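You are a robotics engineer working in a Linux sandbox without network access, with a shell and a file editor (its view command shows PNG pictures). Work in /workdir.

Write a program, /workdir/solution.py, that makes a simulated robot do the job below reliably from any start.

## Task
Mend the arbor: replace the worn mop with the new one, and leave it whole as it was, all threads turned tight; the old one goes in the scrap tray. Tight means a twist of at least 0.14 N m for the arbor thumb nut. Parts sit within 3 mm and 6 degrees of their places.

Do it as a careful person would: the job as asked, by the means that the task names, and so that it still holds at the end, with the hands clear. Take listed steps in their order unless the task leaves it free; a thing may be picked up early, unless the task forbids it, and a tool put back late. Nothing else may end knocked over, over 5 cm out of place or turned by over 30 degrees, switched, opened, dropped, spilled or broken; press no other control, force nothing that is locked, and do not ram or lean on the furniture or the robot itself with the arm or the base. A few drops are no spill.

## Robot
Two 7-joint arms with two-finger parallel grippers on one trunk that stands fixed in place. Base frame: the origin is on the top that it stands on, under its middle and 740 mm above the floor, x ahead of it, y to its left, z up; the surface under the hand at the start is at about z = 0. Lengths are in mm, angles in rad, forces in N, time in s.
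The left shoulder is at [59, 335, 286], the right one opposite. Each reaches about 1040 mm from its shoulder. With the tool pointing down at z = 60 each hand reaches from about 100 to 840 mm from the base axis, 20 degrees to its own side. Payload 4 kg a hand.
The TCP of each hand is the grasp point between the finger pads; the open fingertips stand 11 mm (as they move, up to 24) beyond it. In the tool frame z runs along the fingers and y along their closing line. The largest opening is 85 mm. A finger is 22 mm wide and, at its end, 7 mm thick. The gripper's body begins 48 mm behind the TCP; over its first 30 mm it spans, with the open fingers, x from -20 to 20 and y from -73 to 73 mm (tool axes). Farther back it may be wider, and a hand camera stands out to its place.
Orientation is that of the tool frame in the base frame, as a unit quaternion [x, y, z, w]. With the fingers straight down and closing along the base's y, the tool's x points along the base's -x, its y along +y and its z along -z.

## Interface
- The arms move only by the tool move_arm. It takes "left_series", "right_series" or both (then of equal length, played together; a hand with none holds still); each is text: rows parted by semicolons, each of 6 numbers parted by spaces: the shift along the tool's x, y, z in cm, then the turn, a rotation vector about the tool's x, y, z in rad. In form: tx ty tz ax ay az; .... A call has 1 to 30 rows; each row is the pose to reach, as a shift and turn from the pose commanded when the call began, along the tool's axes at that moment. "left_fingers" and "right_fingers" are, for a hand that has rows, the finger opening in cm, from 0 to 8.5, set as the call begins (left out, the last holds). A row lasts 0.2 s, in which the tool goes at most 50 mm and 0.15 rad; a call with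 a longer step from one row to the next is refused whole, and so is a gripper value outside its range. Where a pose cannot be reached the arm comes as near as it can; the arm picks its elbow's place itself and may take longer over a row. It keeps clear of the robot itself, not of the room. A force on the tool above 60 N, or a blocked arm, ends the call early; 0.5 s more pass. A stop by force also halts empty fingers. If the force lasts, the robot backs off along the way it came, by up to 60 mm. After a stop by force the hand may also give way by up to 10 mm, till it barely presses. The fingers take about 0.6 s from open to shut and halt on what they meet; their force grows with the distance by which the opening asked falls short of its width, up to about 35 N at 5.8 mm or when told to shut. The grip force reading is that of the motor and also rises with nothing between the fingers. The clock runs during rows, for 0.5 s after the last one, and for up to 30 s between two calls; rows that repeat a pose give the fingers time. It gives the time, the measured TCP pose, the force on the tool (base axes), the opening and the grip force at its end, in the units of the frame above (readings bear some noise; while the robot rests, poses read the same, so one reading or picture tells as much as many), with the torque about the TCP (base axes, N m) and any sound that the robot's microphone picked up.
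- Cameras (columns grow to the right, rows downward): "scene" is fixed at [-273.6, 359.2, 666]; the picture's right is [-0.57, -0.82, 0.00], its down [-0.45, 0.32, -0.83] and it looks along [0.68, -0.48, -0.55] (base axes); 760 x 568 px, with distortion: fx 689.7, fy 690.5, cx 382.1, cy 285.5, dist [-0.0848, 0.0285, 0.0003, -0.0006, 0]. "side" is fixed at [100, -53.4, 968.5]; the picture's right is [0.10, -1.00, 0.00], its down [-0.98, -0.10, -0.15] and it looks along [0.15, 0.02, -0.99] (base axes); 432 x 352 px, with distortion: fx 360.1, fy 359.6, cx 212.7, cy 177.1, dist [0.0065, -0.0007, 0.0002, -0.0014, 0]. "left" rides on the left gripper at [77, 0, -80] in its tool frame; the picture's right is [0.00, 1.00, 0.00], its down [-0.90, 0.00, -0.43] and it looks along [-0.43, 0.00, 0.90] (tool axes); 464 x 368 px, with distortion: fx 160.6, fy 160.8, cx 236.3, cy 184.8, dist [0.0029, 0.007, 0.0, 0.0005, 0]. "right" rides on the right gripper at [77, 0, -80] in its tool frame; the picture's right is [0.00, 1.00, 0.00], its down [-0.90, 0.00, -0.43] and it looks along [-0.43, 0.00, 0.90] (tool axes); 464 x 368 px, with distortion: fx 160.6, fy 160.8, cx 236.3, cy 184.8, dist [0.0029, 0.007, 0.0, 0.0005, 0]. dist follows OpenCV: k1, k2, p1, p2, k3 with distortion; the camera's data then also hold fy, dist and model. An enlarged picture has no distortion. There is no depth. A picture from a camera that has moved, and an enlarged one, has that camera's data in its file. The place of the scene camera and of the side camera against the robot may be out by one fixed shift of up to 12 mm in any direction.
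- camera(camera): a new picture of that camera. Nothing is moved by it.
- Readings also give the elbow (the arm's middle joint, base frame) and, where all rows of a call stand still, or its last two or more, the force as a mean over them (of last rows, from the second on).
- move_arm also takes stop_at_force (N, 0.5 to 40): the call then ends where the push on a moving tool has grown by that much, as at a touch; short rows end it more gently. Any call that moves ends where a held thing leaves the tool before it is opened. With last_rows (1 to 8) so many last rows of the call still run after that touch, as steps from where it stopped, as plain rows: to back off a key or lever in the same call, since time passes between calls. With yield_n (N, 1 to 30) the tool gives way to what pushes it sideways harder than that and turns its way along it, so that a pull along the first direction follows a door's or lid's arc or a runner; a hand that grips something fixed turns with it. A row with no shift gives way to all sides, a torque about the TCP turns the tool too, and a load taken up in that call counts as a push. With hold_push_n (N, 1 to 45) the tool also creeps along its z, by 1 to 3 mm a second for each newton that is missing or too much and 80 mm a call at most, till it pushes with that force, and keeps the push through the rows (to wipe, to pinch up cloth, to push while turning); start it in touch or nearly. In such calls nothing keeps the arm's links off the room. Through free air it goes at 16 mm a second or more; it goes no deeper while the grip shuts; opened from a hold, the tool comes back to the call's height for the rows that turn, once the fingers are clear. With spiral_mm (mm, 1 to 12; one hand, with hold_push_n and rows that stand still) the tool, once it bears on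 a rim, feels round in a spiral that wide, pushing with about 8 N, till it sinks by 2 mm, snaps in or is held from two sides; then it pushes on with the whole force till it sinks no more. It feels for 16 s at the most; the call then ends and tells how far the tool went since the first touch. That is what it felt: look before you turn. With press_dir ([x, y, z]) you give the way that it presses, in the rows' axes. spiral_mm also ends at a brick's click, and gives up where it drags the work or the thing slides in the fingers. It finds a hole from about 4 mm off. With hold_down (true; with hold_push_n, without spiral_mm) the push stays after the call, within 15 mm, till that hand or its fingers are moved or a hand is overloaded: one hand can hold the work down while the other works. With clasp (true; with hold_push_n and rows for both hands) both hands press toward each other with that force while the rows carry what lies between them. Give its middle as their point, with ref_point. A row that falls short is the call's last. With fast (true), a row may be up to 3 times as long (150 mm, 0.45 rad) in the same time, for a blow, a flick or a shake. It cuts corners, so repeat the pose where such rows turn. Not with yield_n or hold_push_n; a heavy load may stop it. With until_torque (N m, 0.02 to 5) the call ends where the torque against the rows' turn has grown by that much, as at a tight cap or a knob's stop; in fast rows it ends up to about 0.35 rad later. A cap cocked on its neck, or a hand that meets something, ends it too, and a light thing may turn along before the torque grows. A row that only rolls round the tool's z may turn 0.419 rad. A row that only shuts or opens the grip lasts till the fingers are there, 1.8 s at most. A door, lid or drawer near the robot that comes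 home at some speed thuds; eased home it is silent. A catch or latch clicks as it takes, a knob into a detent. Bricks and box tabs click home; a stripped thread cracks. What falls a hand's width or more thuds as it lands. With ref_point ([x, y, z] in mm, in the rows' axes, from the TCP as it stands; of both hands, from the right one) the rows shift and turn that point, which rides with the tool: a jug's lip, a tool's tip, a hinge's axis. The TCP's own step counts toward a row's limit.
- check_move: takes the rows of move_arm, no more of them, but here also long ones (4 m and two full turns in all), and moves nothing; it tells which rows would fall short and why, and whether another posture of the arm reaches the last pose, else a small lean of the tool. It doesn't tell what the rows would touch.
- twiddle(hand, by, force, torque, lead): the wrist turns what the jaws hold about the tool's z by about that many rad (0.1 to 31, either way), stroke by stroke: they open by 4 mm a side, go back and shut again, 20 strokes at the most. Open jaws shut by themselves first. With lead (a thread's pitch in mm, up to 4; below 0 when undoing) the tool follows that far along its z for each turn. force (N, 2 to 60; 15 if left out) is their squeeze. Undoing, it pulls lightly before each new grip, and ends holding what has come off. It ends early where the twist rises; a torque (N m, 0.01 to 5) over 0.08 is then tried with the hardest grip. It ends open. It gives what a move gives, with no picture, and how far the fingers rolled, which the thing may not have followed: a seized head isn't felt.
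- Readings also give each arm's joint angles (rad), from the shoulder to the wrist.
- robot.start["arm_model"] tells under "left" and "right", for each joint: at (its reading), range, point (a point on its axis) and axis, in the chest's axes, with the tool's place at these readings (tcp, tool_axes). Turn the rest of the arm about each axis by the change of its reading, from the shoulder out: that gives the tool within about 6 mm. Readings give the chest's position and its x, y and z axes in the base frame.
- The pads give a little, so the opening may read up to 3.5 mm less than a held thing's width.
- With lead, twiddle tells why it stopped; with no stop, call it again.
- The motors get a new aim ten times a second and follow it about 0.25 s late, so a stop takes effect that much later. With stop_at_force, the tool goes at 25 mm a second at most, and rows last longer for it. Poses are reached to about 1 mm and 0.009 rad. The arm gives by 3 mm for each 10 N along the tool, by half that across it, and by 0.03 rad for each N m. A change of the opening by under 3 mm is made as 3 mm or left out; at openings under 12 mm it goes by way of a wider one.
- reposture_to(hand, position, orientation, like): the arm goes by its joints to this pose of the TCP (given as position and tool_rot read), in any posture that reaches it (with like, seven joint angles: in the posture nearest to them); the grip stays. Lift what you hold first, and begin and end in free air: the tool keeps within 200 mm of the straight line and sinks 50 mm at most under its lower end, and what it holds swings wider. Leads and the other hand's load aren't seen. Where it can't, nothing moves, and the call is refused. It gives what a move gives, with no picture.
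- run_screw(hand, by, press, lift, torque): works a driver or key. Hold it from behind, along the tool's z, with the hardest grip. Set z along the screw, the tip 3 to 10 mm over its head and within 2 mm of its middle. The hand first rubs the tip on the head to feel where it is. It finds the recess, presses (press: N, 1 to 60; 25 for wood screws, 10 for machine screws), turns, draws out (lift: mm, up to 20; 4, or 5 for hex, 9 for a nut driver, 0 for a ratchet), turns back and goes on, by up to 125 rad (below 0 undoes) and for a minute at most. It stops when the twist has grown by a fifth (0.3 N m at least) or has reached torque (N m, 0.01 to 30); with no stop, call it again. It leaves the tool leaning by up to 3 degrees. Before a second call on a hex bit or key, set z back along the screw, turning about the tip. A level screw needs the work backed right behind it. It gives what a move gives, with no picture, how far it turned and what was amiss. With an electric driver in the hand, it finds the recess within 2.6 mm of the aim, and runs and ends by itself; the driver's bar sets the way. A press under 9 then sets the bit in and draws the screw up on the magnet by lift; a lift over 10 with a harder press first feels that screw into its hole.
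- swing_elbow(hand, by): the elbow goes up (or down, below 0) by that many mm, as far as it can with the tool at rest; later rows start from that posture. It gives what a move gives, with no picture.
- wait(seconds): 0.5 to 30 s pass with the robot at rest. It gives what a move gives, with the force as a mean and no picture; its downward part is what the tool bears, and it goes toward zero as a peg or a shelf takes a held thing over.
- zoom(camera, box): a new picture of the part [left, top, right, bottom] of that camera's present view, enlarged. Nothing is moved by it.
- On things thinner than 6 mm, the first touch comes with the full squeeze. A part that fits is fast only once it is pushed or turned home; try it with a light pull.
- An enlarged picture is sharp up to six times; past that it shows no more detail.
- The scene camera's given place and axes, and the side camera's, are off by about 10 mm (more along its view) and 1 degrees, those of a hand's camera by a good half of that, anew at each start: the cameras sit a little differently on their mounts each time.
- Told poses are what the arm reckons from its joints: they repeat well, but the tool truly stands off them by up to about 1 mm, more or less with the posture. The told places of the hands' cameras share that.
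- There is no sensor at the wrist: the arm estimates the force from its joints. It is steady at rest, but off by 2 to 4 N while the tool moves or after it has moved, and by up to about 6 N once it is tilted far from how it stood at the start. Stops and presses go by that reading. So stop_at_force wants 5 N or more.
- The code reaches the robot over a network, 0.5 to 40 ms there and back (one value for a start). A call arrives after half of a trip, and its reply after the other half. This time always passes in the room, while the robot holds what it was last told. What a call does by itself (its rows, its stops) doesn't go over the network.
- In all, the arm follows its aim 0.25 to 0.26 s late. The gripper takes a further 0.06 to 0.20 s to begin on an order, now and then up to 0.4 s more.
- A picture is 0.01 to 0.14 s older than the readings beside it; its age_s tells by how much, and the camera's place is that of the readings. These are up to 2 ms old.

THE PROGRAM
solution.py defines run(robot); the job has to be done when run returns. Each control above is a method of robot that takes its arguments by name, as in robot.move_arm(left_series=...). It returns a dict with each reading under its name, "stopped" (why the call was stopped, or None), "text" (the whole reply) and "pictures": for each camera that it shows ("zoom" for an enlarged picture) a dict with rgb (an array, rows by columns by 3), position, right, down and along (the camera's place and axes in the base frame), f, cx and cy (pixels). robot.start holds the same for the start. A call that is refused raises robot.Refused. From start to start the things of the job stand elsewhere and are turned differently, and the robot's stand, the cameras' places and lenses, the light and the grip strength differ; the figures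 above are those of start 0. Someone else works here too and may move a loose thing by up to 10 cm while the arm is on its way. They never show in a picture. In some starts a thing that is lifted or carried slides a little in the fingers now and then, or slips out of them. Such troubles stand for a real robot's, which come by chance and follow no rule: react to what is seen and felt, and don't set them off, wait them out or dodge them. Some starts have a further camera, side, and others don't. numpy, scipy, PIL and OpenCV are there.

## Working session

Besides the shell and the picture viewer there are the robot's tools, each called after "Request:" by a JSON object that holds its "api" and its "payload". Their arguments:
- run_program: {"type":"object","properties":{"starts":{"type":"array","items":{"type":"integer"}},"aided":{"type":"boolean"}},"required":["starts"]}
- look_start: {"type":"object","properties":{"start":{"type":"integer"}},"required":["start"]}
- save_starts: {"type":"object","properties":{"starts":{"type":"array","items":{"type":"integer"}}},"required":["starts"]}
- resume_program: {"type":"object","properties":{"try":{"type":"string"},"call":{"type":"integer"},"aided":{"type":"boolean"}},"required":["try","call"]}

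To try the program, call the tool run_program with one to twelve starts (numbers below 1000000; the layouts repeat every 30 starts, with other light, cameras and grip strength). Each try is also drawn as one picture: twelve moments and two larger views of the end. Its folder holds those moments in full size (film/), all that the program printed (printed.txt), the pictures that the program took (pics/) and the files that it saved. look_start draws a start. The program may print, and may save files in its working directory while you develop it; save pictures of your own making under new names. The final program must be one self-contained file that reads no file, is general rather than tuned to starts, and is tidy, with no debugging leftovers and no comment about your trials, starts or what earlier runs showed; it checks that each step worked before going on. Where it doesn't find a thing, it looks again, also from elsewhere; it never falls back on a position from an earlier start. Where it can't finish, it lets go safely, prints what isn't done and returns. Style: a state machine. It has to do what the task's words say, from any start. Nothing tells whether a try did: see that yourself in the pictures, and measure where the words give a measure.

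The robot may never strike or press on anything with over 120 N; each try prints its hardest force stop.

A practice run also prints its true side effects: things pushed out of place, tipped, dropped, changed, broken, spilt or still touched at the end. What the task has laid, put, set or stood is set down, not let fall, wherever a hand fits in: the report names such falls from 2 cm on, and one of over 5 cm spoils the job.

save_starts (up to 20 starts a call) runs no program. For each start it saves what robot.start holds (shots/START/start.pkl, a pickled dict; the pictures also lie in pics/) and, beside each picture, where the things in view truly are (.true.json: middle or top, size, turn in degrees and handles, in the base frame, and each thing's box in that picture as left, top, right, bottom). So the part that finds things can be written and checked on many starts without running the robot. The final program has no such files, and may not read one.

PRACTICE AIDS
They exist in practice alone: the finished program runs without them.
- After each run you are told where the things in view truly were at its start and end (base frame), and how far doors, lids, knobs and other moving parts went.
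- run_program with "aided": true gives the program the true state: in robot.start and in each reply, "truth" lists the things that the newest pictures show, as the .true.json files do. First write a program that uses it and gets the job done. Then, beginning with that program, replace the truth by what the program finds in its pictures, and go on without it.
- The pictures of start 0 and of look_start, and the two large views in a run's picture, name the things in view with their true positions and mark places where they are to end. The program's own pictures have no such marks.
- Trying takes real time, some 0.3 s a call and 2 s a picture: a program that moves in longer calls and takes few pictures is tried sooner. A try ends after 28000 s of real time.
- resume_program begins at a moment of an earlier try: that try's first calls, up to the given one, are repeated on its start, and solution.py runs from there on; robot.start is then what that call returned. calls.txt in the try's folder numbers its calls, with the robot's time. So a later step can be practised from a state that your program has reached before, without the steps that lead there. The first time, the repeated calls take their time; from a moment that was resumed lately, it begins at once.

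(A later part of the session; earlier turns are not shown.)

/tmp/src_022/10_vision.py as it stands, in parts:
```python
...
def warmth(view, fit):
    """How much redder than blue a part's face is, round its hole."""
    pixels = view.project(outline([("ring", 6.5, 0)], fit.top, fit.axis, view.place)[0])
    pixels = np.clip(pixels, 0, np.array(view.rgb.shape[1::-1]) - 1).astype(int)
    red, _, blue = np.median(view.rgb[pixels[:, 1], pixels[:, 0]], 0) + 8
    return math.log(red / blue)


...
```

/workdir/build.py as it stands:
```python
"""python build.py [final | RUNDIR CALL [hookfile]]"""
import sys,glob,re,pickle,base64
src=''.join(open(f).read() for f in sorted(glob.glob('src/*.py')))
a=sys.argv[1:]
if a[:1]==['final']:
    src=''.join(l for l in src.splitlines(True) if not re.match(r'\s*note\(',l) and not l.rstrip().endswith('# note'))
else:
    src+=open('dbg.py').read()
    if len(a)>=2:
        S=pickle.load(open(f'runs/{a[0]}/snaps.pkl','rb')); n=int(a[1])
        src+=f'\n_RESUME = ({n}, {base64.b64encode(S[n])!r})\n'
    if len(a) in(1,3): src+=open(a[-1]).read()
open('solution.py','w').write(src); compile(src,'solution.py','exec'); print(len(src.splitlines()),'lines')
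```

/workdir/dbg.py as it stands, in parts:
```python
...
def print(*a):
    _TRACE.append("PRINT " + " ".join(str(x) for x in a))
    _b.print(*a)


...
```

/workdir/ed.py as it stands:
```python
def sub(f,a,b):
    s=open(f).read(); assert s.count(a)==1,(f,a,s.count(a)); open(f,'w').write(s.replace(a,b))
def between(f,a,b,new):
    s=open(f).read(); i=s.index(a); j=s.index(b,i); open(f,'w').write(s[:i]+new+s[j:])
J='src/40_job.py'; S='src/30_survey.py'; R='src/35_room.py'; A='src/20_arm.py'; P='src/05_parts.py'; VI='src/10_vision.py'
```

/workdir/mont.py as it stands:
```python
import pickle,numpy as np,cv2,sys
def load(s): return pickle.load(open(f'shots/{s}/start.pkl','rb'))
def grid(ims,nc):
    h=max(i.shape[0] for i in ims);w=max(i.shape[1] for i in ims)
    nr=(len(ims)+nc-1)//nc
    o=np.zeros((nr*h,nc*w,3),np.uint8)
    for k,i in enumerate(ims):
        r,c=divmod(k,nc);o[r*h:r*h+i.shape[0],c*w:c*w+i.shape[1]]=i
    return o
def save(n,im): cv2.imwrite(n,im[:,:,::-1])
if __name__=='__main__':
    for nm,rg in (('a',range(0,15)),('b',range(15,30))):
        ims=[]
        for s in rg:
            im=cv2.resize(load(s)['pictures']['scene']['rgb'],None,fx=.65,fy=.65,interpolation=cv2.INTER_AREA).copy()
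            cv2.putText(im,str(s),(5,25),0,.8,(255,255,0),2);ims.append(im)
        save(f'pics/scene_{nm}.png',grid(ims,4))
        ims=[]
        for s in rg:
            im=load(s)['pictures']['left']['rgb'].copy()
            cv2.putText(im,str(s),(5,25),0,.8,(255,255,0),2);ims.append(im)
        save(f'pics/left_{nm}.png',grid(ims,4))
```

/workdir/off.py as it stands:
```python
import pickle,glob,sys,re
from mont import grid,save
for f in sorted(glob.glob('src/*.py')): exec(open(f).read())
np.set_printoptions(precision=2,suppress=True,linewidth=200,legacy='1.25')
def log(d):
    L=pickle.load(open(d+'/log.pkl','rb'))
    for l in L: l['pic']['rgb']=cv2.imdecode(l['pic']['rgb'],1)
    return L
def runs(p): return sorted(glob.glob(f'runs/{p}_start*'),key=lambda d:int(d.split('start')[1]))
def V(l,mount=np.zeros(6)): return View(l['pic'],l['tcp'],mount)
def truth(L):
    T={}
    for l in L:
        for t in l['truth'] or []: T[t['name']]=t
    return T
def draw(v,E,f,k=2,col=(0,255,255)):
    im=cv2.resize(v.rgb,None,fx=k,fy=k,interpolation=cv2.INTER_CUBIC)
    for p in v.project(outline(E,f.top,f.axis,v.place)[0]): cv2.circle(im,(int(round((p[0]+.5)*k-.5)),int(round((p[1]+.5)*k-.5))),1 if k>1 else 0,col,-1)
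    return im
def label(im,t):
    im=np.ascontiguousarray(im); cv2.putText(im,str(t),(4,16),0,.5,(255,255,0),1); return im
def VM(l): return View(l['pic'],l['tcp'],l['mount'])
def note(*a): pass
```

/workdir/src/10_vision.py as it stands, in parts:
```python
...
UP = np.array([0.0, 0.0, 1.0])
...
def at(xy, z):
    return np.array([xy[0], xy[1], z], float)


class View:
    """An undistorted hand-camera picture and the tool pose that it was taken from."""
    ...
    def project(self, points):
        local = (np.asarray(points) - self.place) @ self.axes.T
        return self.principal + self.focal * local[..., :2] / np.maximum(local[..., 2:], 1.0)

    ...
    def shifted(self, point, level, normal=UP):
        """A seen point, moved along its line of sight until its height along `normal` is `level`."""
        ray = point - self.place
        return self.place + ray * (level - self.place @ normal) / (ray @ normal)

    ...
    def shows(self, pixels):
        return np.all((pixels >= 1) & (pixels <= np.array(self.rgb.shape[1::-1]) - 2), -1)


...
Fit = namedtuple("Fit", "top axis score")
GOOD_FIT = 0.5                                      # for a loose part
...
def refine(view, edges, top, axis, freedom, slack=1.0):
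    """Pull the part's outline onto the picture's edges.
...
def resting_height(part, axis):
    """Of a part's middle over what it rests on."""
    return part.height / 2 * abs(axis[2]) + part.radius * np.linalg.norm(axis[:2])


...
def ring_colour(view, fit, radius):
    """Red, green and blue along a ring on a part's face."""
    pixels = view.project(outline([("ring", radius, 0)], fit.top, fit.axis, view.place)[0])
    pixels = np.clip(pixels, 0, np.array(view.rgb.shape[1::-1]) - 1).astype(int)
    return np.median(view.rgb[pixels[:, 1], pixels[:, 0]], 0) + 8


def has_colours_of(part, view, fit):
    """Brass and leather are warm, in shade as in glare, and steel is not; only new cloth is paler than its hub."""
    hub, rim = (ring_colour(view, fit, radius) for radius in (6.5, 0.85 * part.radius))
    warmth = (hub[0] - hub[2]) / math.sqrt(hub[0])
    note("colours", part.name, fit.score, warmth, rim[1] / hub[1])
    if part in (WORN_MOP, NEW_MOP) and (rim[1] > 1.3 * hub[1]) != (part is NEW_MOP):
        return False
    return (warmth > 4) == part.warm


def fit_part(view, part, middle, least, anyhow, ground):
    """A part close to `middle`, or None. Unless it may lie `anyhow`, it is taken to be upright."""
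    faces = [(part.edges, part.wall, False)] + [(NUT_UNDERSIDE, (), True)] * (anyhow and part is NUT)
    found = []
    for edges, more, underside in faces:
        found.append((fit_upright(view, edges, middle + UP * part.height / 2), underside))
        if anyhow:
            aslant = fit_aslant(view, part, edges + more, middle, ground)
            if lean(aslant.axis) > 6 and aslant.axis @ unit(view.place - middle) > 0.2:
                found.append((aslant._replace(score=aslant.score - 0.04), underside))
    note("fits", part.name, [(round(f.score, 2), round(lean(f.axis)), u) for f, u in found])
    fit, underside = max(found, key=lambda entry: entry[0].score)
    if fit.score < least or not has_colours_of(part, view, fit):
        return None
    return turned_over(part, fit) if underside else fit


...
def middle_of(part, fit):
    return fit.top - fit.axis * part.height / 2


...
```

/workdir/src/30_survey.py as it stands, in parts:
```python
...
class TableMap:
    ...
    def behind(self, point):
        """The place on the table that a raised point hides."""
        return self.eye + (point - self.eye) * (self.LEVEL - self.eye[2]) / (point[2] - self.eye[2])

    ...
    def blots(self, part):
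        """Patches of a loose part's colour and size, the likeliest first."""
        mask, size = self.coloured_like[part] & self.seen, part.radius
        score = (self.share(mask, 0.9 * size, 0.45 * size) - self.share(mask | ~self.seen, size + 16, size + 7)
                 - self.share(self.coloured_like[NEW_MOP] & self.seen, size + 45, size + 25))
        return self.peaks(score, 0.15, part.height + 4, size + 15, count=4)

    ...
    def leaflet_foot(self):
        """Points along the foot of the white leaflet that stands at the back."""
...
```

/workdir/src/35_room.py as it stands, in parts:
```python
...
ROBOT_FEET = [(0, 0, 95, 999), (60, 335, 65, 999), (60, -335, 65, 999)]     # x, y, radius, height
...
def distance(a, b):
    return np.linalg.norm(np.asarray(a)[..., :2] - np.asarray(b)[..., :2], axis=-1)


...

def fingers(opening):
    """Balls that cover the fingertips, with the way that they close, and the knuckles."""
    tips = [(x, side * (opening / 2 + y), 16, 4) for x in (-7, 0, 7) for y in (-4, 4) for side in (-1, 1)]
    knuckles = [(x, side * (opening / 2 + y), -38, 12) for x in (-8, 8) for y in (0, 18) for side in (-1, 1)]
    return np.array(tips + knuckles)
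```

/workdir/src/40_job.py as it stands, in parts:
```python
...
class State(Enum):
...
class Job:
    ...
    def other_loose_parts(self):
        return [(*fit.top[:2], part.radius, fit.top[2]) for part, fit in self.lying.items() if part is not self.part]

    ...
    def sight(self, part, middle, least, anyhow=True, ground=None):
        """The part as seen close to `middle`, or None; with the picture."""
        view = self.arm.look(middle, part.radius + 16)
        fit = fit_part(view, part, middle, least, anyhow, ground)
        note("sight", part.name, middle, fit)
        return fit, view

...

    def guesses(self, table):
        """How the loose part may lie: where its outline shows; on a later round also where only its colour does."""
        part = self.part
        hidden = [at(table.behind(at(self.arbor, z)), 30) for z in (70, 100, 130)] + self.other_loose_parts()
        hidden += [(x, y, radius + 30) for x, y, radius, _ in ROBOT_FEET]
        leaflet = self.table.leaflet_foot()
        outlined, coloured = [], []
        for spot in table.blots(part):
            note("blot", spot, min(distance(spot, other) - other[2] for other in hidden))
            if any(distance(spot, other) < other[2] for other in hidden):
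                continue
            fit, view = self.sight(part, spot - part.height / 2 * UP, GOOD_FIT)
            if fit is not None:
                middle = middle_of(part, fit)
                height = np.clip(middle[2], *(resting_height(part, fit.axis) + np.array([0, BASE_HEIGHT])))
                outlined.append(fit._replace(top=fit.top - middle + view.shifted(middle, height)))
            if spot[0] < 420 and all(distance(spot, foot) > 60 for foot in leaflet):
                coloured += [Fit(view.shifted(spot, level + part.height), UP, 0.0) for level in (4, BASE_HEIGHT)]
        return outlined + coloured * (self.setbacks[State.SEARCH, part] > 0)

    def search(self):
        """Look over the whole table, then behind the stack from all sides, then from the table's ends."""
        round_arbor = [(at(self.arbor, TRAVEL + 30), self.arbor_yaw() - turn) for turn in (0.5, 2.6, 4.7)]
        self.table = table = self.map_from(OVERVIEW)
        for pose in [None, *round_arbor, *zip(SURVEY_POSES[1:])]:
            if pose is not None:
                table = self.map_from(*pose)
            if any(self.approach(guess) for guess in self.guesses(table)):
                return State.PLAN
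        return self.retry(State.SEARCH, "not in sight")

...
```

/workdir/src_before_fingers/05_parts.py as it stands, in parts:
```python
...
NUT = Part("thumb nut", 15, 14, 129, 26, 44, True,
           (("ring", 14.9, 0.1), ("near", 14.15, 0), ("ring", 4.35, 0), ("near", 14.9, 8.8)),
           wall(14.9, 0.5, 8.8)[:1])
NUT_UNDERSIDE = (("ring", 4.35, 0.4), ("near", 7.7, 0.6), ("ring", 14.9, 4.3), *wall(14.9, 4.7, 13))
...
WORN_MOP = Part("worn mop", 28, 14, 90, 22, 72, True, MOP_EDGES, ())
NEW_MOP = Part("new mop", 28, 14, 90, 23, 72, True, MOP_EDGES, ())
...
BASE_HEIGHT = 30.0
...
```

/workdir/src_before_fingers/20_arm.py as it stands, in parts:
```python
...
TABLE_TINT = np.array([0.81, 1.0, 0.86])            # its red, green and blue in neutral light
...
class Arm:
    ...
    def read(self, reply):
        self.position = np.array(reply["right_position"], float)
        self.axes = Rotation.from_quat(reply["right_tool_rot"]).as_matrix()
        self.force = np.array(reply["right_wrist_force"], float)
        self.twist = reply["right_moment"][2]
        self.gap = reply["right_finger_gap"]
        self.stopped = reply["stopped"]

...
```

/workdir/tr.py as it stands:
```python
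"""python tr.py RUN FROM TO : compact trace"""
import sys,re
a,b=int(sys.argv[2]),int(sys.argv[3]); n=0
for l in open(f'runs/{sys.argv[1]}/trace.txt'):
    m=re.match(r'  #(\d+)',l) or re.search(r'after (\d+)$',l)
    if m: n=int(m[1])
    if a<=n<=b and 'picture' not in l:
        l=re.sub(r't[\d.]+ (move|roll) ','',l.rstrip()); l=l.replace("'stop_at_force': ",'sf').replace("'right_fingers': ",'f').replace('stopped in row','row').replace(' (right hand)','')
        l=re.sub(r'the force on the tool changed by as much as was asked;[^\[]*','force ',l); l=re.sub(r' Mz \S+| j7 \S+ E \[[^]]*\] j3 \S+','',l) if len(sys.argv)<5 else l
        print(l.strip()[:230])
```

View /workdir/pics/log.png

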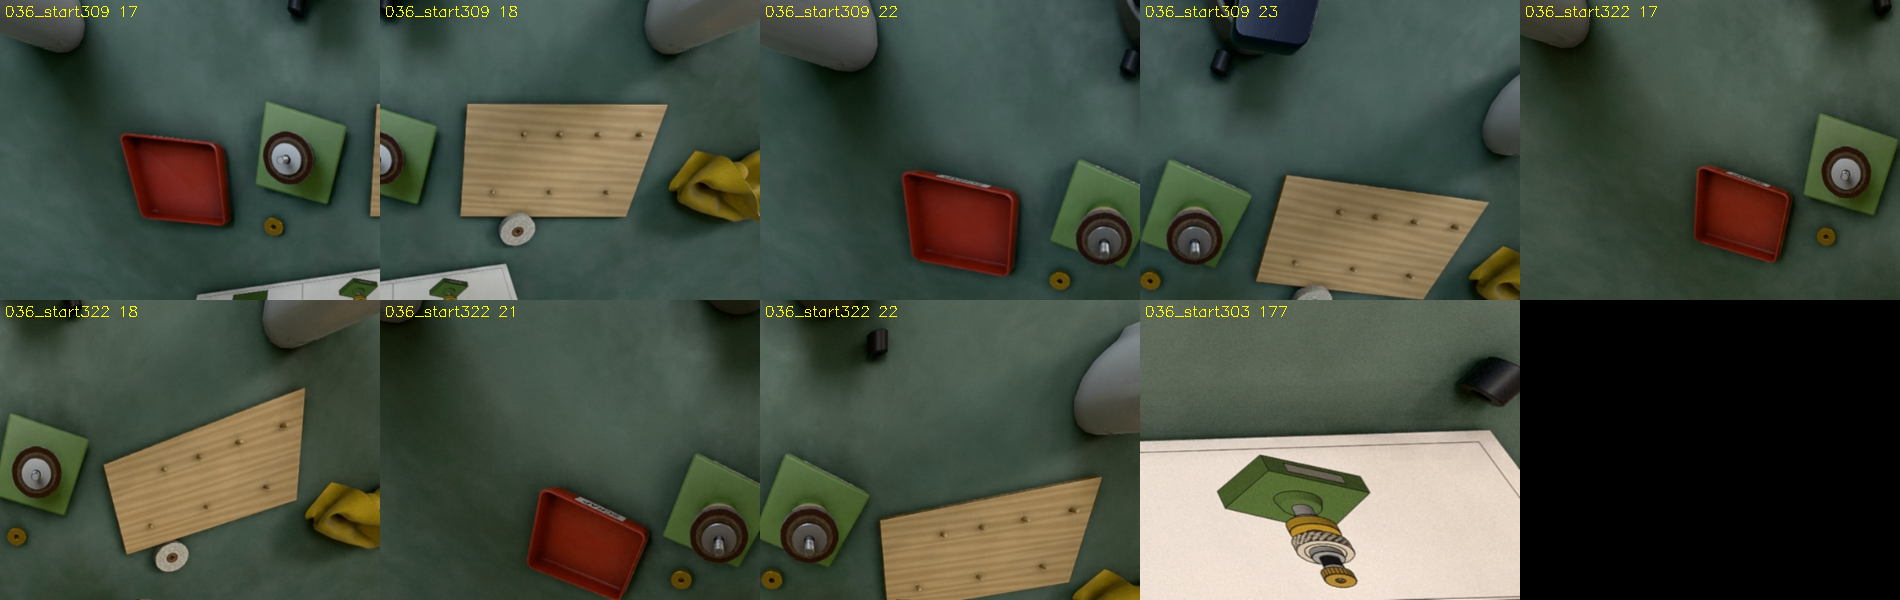

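```bash
cd /workdir && cat > t36.py <<'EOF'
from off import *
import collections
out=collections.defaultdict(list)
for p in ('036','035','034','028','027'):
  for d in runs(p):
    try: L=log(d)
    except Exception: continue
    t=np.median(L[0]['pic']['rgb'],(0,1))+1; g=TABLE_TINT*t[1]/t; T={}
    for l in L[:140]:
        for t in l['truth'] or []: T[t['name']]=t
        if 'sight' not in l['who'] or l['mount'] is None: continue
        name={'thumb nut':'arbor thumb nut','worn mop':'worn mop','new mop':'new mop'}.get(l['state'][1])
        if not name or name not in T or 'tilt' not in T[name] or 5<T[name]['tilt']<175: continue
        part={'arbor thumb nut':NUT,'worn mop':WORN_MOP,'new mop':NEW_MOP}[name]
        v=View(dict(l['pic'],rgb=l['pic']['rgb']*g),l['tcp'],l['mount']); top=np.array(T[name]['centre'])+7*UP
        if not v.shows(v.project(top+[[15,0,0],[-15,0,0],[0,15,0],[0,-15,0]])).all(): continue
        E=NUT_UNDERSIDE if part is NUT and T[name]['tilt']>90 else part.edges
        f=refine(v,E,top,UP,(3,3,3,0),1.2)
        if f.score<0.55: continue
        hub,rim=ring_colour(v,f,6.5),ring_colour(v,f,12.75)
        h=lambda c:(c[1]-c[2])/(c[0]-c[2]+1e-6)
        out[name].append((h(hub),h(rim),(rim[0]-rim[2])/np.sqrt(rim[0]),d[5:],l['n'],hub,rim))
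for k,v in out.items():
    a=np.array([x[:3] for x in v]); print(k,len(v)); 
    for j,n in enumerate(('hub hue','rim hue','rim warmth')): print('  ',n,np.percentile(a[:,j],[0,1,10,50,90,99,100]))
v=sorted(out['arbor thumb nut'],key=lambda x:x[0])[:3]; print(v)
EOF
python t36.py
```

```text
arbor thumb nut 175
   hub hue [0.66 0.68 0.7  0.73 0.76 0.78 0.78]
   rim hue [0.67 0.69 0.7  0.73 0.76 0.79 0.81]
   rim warmth [5.64 6.17 7.33 8.36 9.02 9.23 9.29]
worn mop 99
   hub hue [0.46 0.46 0.48 0.51 0.54 0.56 0.58]
   rim hue [0.45 0.47 0.49 0.54 0.59 0.63 0.64]
   rim warmth [2.6  2.76 2.98 3.44 3.68 4.05 4.05]
new mop 162
   hub hue [0.46 0.47 0.48 0.51 0.53 0.56 0.57]
   rim hue [-9.53 -0.94  0.69  0.94  1.37  1.83  2.67]
   rim warmth [-0.09  0.04  0.61  0.93  1.49  1.67  1.75]
[(0.6561874718744045, 0.6657344937844537, 6.03819805169609, '028_start16', 406, array([269.11, 237.  , 175.72]), array([269.11, 236.  , 170.06])), (0.6794858152538709, 0.690460626093415, 9.012969109657186, '028_start16', 37, array([102.2 ,  73.  ,  11.09]), array([102.2 ,  74.  ,  11.09])), (0.6797350454641663, 0.6839677738781214, 7.88272052628937, '028_start16', 427, array([83.77, 60.  ,  9.54]), array([79.17, 57.  ,  9.03]))]
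```

```bash
cd /workdir && cat > /tmp/e.py <<'EOF'
import sys; sys.path.insert(0,'/workdir')
from ed import *
between(VI,'def has_colours_of(','def fit_part(','''def warmth(colour):
    """High for brass and leather, in shade as in glare; about 0 for steel."""
    return (colour[0] - colour[2]) / math.sqrt(colour[0])


def has_colours_of(part, view, fit):
    """Outlines can mislead: the two mops are alike in shape, and a mop's middle is like the nut."""
    hub, rim = (ring_colour(view, fit, radius) for radius in (6.5, 0.85 * part.radius))
    note("colours", part.name, fit.score, warmth(hub), warmth(rim), rim[1] / hub[1])
    pale_cloth = rim[1] > 1.3 * hub[1]
    leather_on_cloth = hub[1] - hub[2] < 0.6 * (hub[0] - hub[2]) and warmth(rim) < 5
    wrong = {WORN_MOP: pale_cloth, NEW_MOP: not pale_cloth, NUT: leather_on_cloth}.get(part, False)
    return (warmth(hub) > 4) == part.warm and not wrong


''')
s=open(R).read(); s=s[:s.index('def fingers(')]+'''def fingers(opening):
    """Balls that cover the fingertips with the way that they close, the knuckles, and the view between them."""
    tips = [(x, side * (opening / 2 + y), 16, 4) for x in (-7, 0, 7) for y in (-4, 4) for side in (-1, 1)]
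    knuckles = [(x, side * (opening / 2 + y), -38, 12) for x in (-8, 8) for y in (0, 18) for side in (-1, 1)]
    return np.array(tips + knuckles + [(30, 0, -35, 8), (42, 0, -56, 8), (54, 0, -77, 8)])
'''
open(R,'w').write(s)
between(J,'    def guesses(self, table):','    def search(self):','''    def guesses(self, table):
        """How the loose part may lie: where its outline shows; on a later round also where only its colour does."""
        part, leaflet = self.part, self.table.leaflet_foot()
        hidden = [at(table.behind(at(self.arbor, z)), 30) for z in (70, 100, 130)] + self.other_loose_parts()
        hidden += [(x, y, radius + 30) for x, y, radius, _ in ROBOT_FEET] + [(x + 45, y, 60) for x, y, _ in leaflet]
        outlined, coloured = [], []
        for spot in table.blots(part):
            note("blot", spot, min(distance(spot, other) - other[2] for other in hidden))
            if any(distance(spot, other) < other[2] for other in hidden):
                continue
            fit, view = self.sight(part, spot - part.height / 2 * UP, GOOD_FIT)
            if fit is not None:
                middle = middle_of(part, fit)
                height = np.clip(middle[2], *(resting_height(part, fit.axis) + np.array([0, BASE_HEIGHT])))
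                outlined.append(fit._replace(top=fit.top - middle + view.shifted(middle, height)))
            if spot[0] < 420 and all(distance(spot, foot) > 60 for foot in leaflet):
                coloured += [Fit(view.shifted(spot, level + part.height), UP, 0.0) for level in (4, BASE_HEIGHT)]
        outlined.sort(key=lambda fit: -fit.score)
        return outlined + coloured[:4] * (self.setbacks[State.SEARCH, part] > 0)

''')
EOF
python /tmp/e.py && python build.py && cat > t37.py <<'EOF'
from off import *
# finger / hand planning on the main line: compare the chosen yaw of the old and the new planner for the new mop
import types
for d in runs('036'):
    T=open(d+'/trace.txt').read()
    print(d[5:], re.findall(r'STATE GRASP new mop after \d+\n.*?yaw (\S+) lean (\S+)',T)[:2])
EOF
python t37.py; python tr.py 036_start318 225 330 | grep -v "NOTE fits\|NOTE colours\|NOTE blot" | grep -n -B8 "PRINT flange: the fingers\|not where" | cut -c1-170 | head -40
```

```text
1567 lines
036_start301 [('-0.1', '0.1')]
036_start303 [('0.0', '0.2')]
036_start305 [('-0.0', '0.1')]
036_start309 []
036_start311 [('-0.1', '0.1')]
036_start318 [('-0.0', '0.1')]
036_start322 []
036_start324 []
31-#247  [263.1, -18.1, 66.0] yaw -0.1 lean 0.3 F [0.2, -1.8, 0.7] gap 48.4 0.2
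32-MOVED arbor flange [264.0, -17.0, 4.0] -> [179.0, 1.0, 4.0] tilt 0
33-#248 {sf8} [262.9, -18.3, 37.9] yaw -0.1 lean 0.3 F [0.2, -1.8, 0.9] gap 48.4 0.0
34-#249 {sf7} [263.4, -17.6, 26.3] yaw -0.1 lean 0.3 F [0.3, -1.4, 1.2] gap 48.4 0.1
35-#250  [263.4, -17.5, 26.6] yaw -0.1 lean 0.3 F [0.3, -1.4, 1.1] gap 48.4 0.1
36-#251 t431.5 grip {f0.0} [263.3, -17.6, 26.5] yaw -0.1 lean 0.3 F [0.3, -1.3, 1.1] gap 0.0 27.6
37-#252 t432.6 grip {f4.8} [263.3, -17.6, 26.5] yaw -0.1 lean 0.3 F [0.4, -1.4, 1.1] gap 47.6 0.0
38-#253  [263.7, -17.7, 66.4] yaw -0.1 lean 0.0 F [0.2, -0.6, -1.2] gap 47.6 0.0
39:PRINT flange: the fingers did not get round it
--
44-#257 {f4.8} [263.9, -18.0, 66.5] yaw -42.9 lean 0.3 F [0.9, -0.9, 1.4] gap 47.6 0.0
45-NOTE sight flange [263.64 -18.02   4.  ] None
46-#259  [263.7, -18.5, 200.1] yaw -42.9 lean 0.3 F [-0.3, -0.3, -1.6] gap 47.6 0.0
47-#260 {f4.8} [263.5, -18.5, 199.5] yaw -140.2 lean 0.3 F [1.0, -1.5, 0.6] gap 47.6 0.1
48-#261 {f4.8} [263.7, -18.0, 199.7] yaw 137.1 lean 0.1 F [0.4, -1.2, -0.2] gap 47.6 0.0
49-#262 {sf12, f4.8} [263.7, -18.4, 66.1] yaw 137.2 lean 0.1 F [0.8, -1.1, 1.5] gap 47.6 0.1
50-#263 {f4.8} [263.7, -18.0, 66.5] yaw 137.2 lean 0.1 F [0.6, -1.1, 1.5] gap 47.6 0.0
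51-NOTE sight flange [263.64 -18.02   4.  ] None
52:PRINT flange: not where it was
```

```bash
cd /workdir && python build.py final && awk 'length>120{print FILENAME": "FNR": "length}' solution.py; grep -n "note\|_tb\|OFFSET\|truth\|open(" solution.py; python -m pyflakes solution.py 2>&1 | head; python - <<'EOF'
import ast,re
src=open('/workdir/solution.py').read(); t=ast.parse(src)
names=[n.name for n in ast.walk(t) if isinstance(n,(ast.FunctionDef,ast.ClassDef))]+[x.id for n in t.body if isinstance(n,ast.Assign) for tt in n.targets for x in ast.walk(tt) if isinstance(x,ast.Name)]
print([n for n in set(names) if len(re.findall(r'\b'+n+r'\b',src,re.I))<2])
for f in ast.walk(t):
    if isinstance(f,ast.FunctionDef):
        st={x.id for x in ast.walk(f) if isinstance(x,ast.Name) and isinstance(x.ctx,ast.Store)}|{a.arg for a in f.args.args}; ld={x.id for x in ast.walk(f) if isinstance(x,ast.Name) and isinstance(x.ctx,ast.Load)}
        if st-ld-{'_','self'}: print(f.name,st-ld)
EOF
```

```text
1392 lines
928:        """Look whether the uppermost part is on the spindle, and note where the arbor stands."""
python3.13: No module named pyflakes
[]
```

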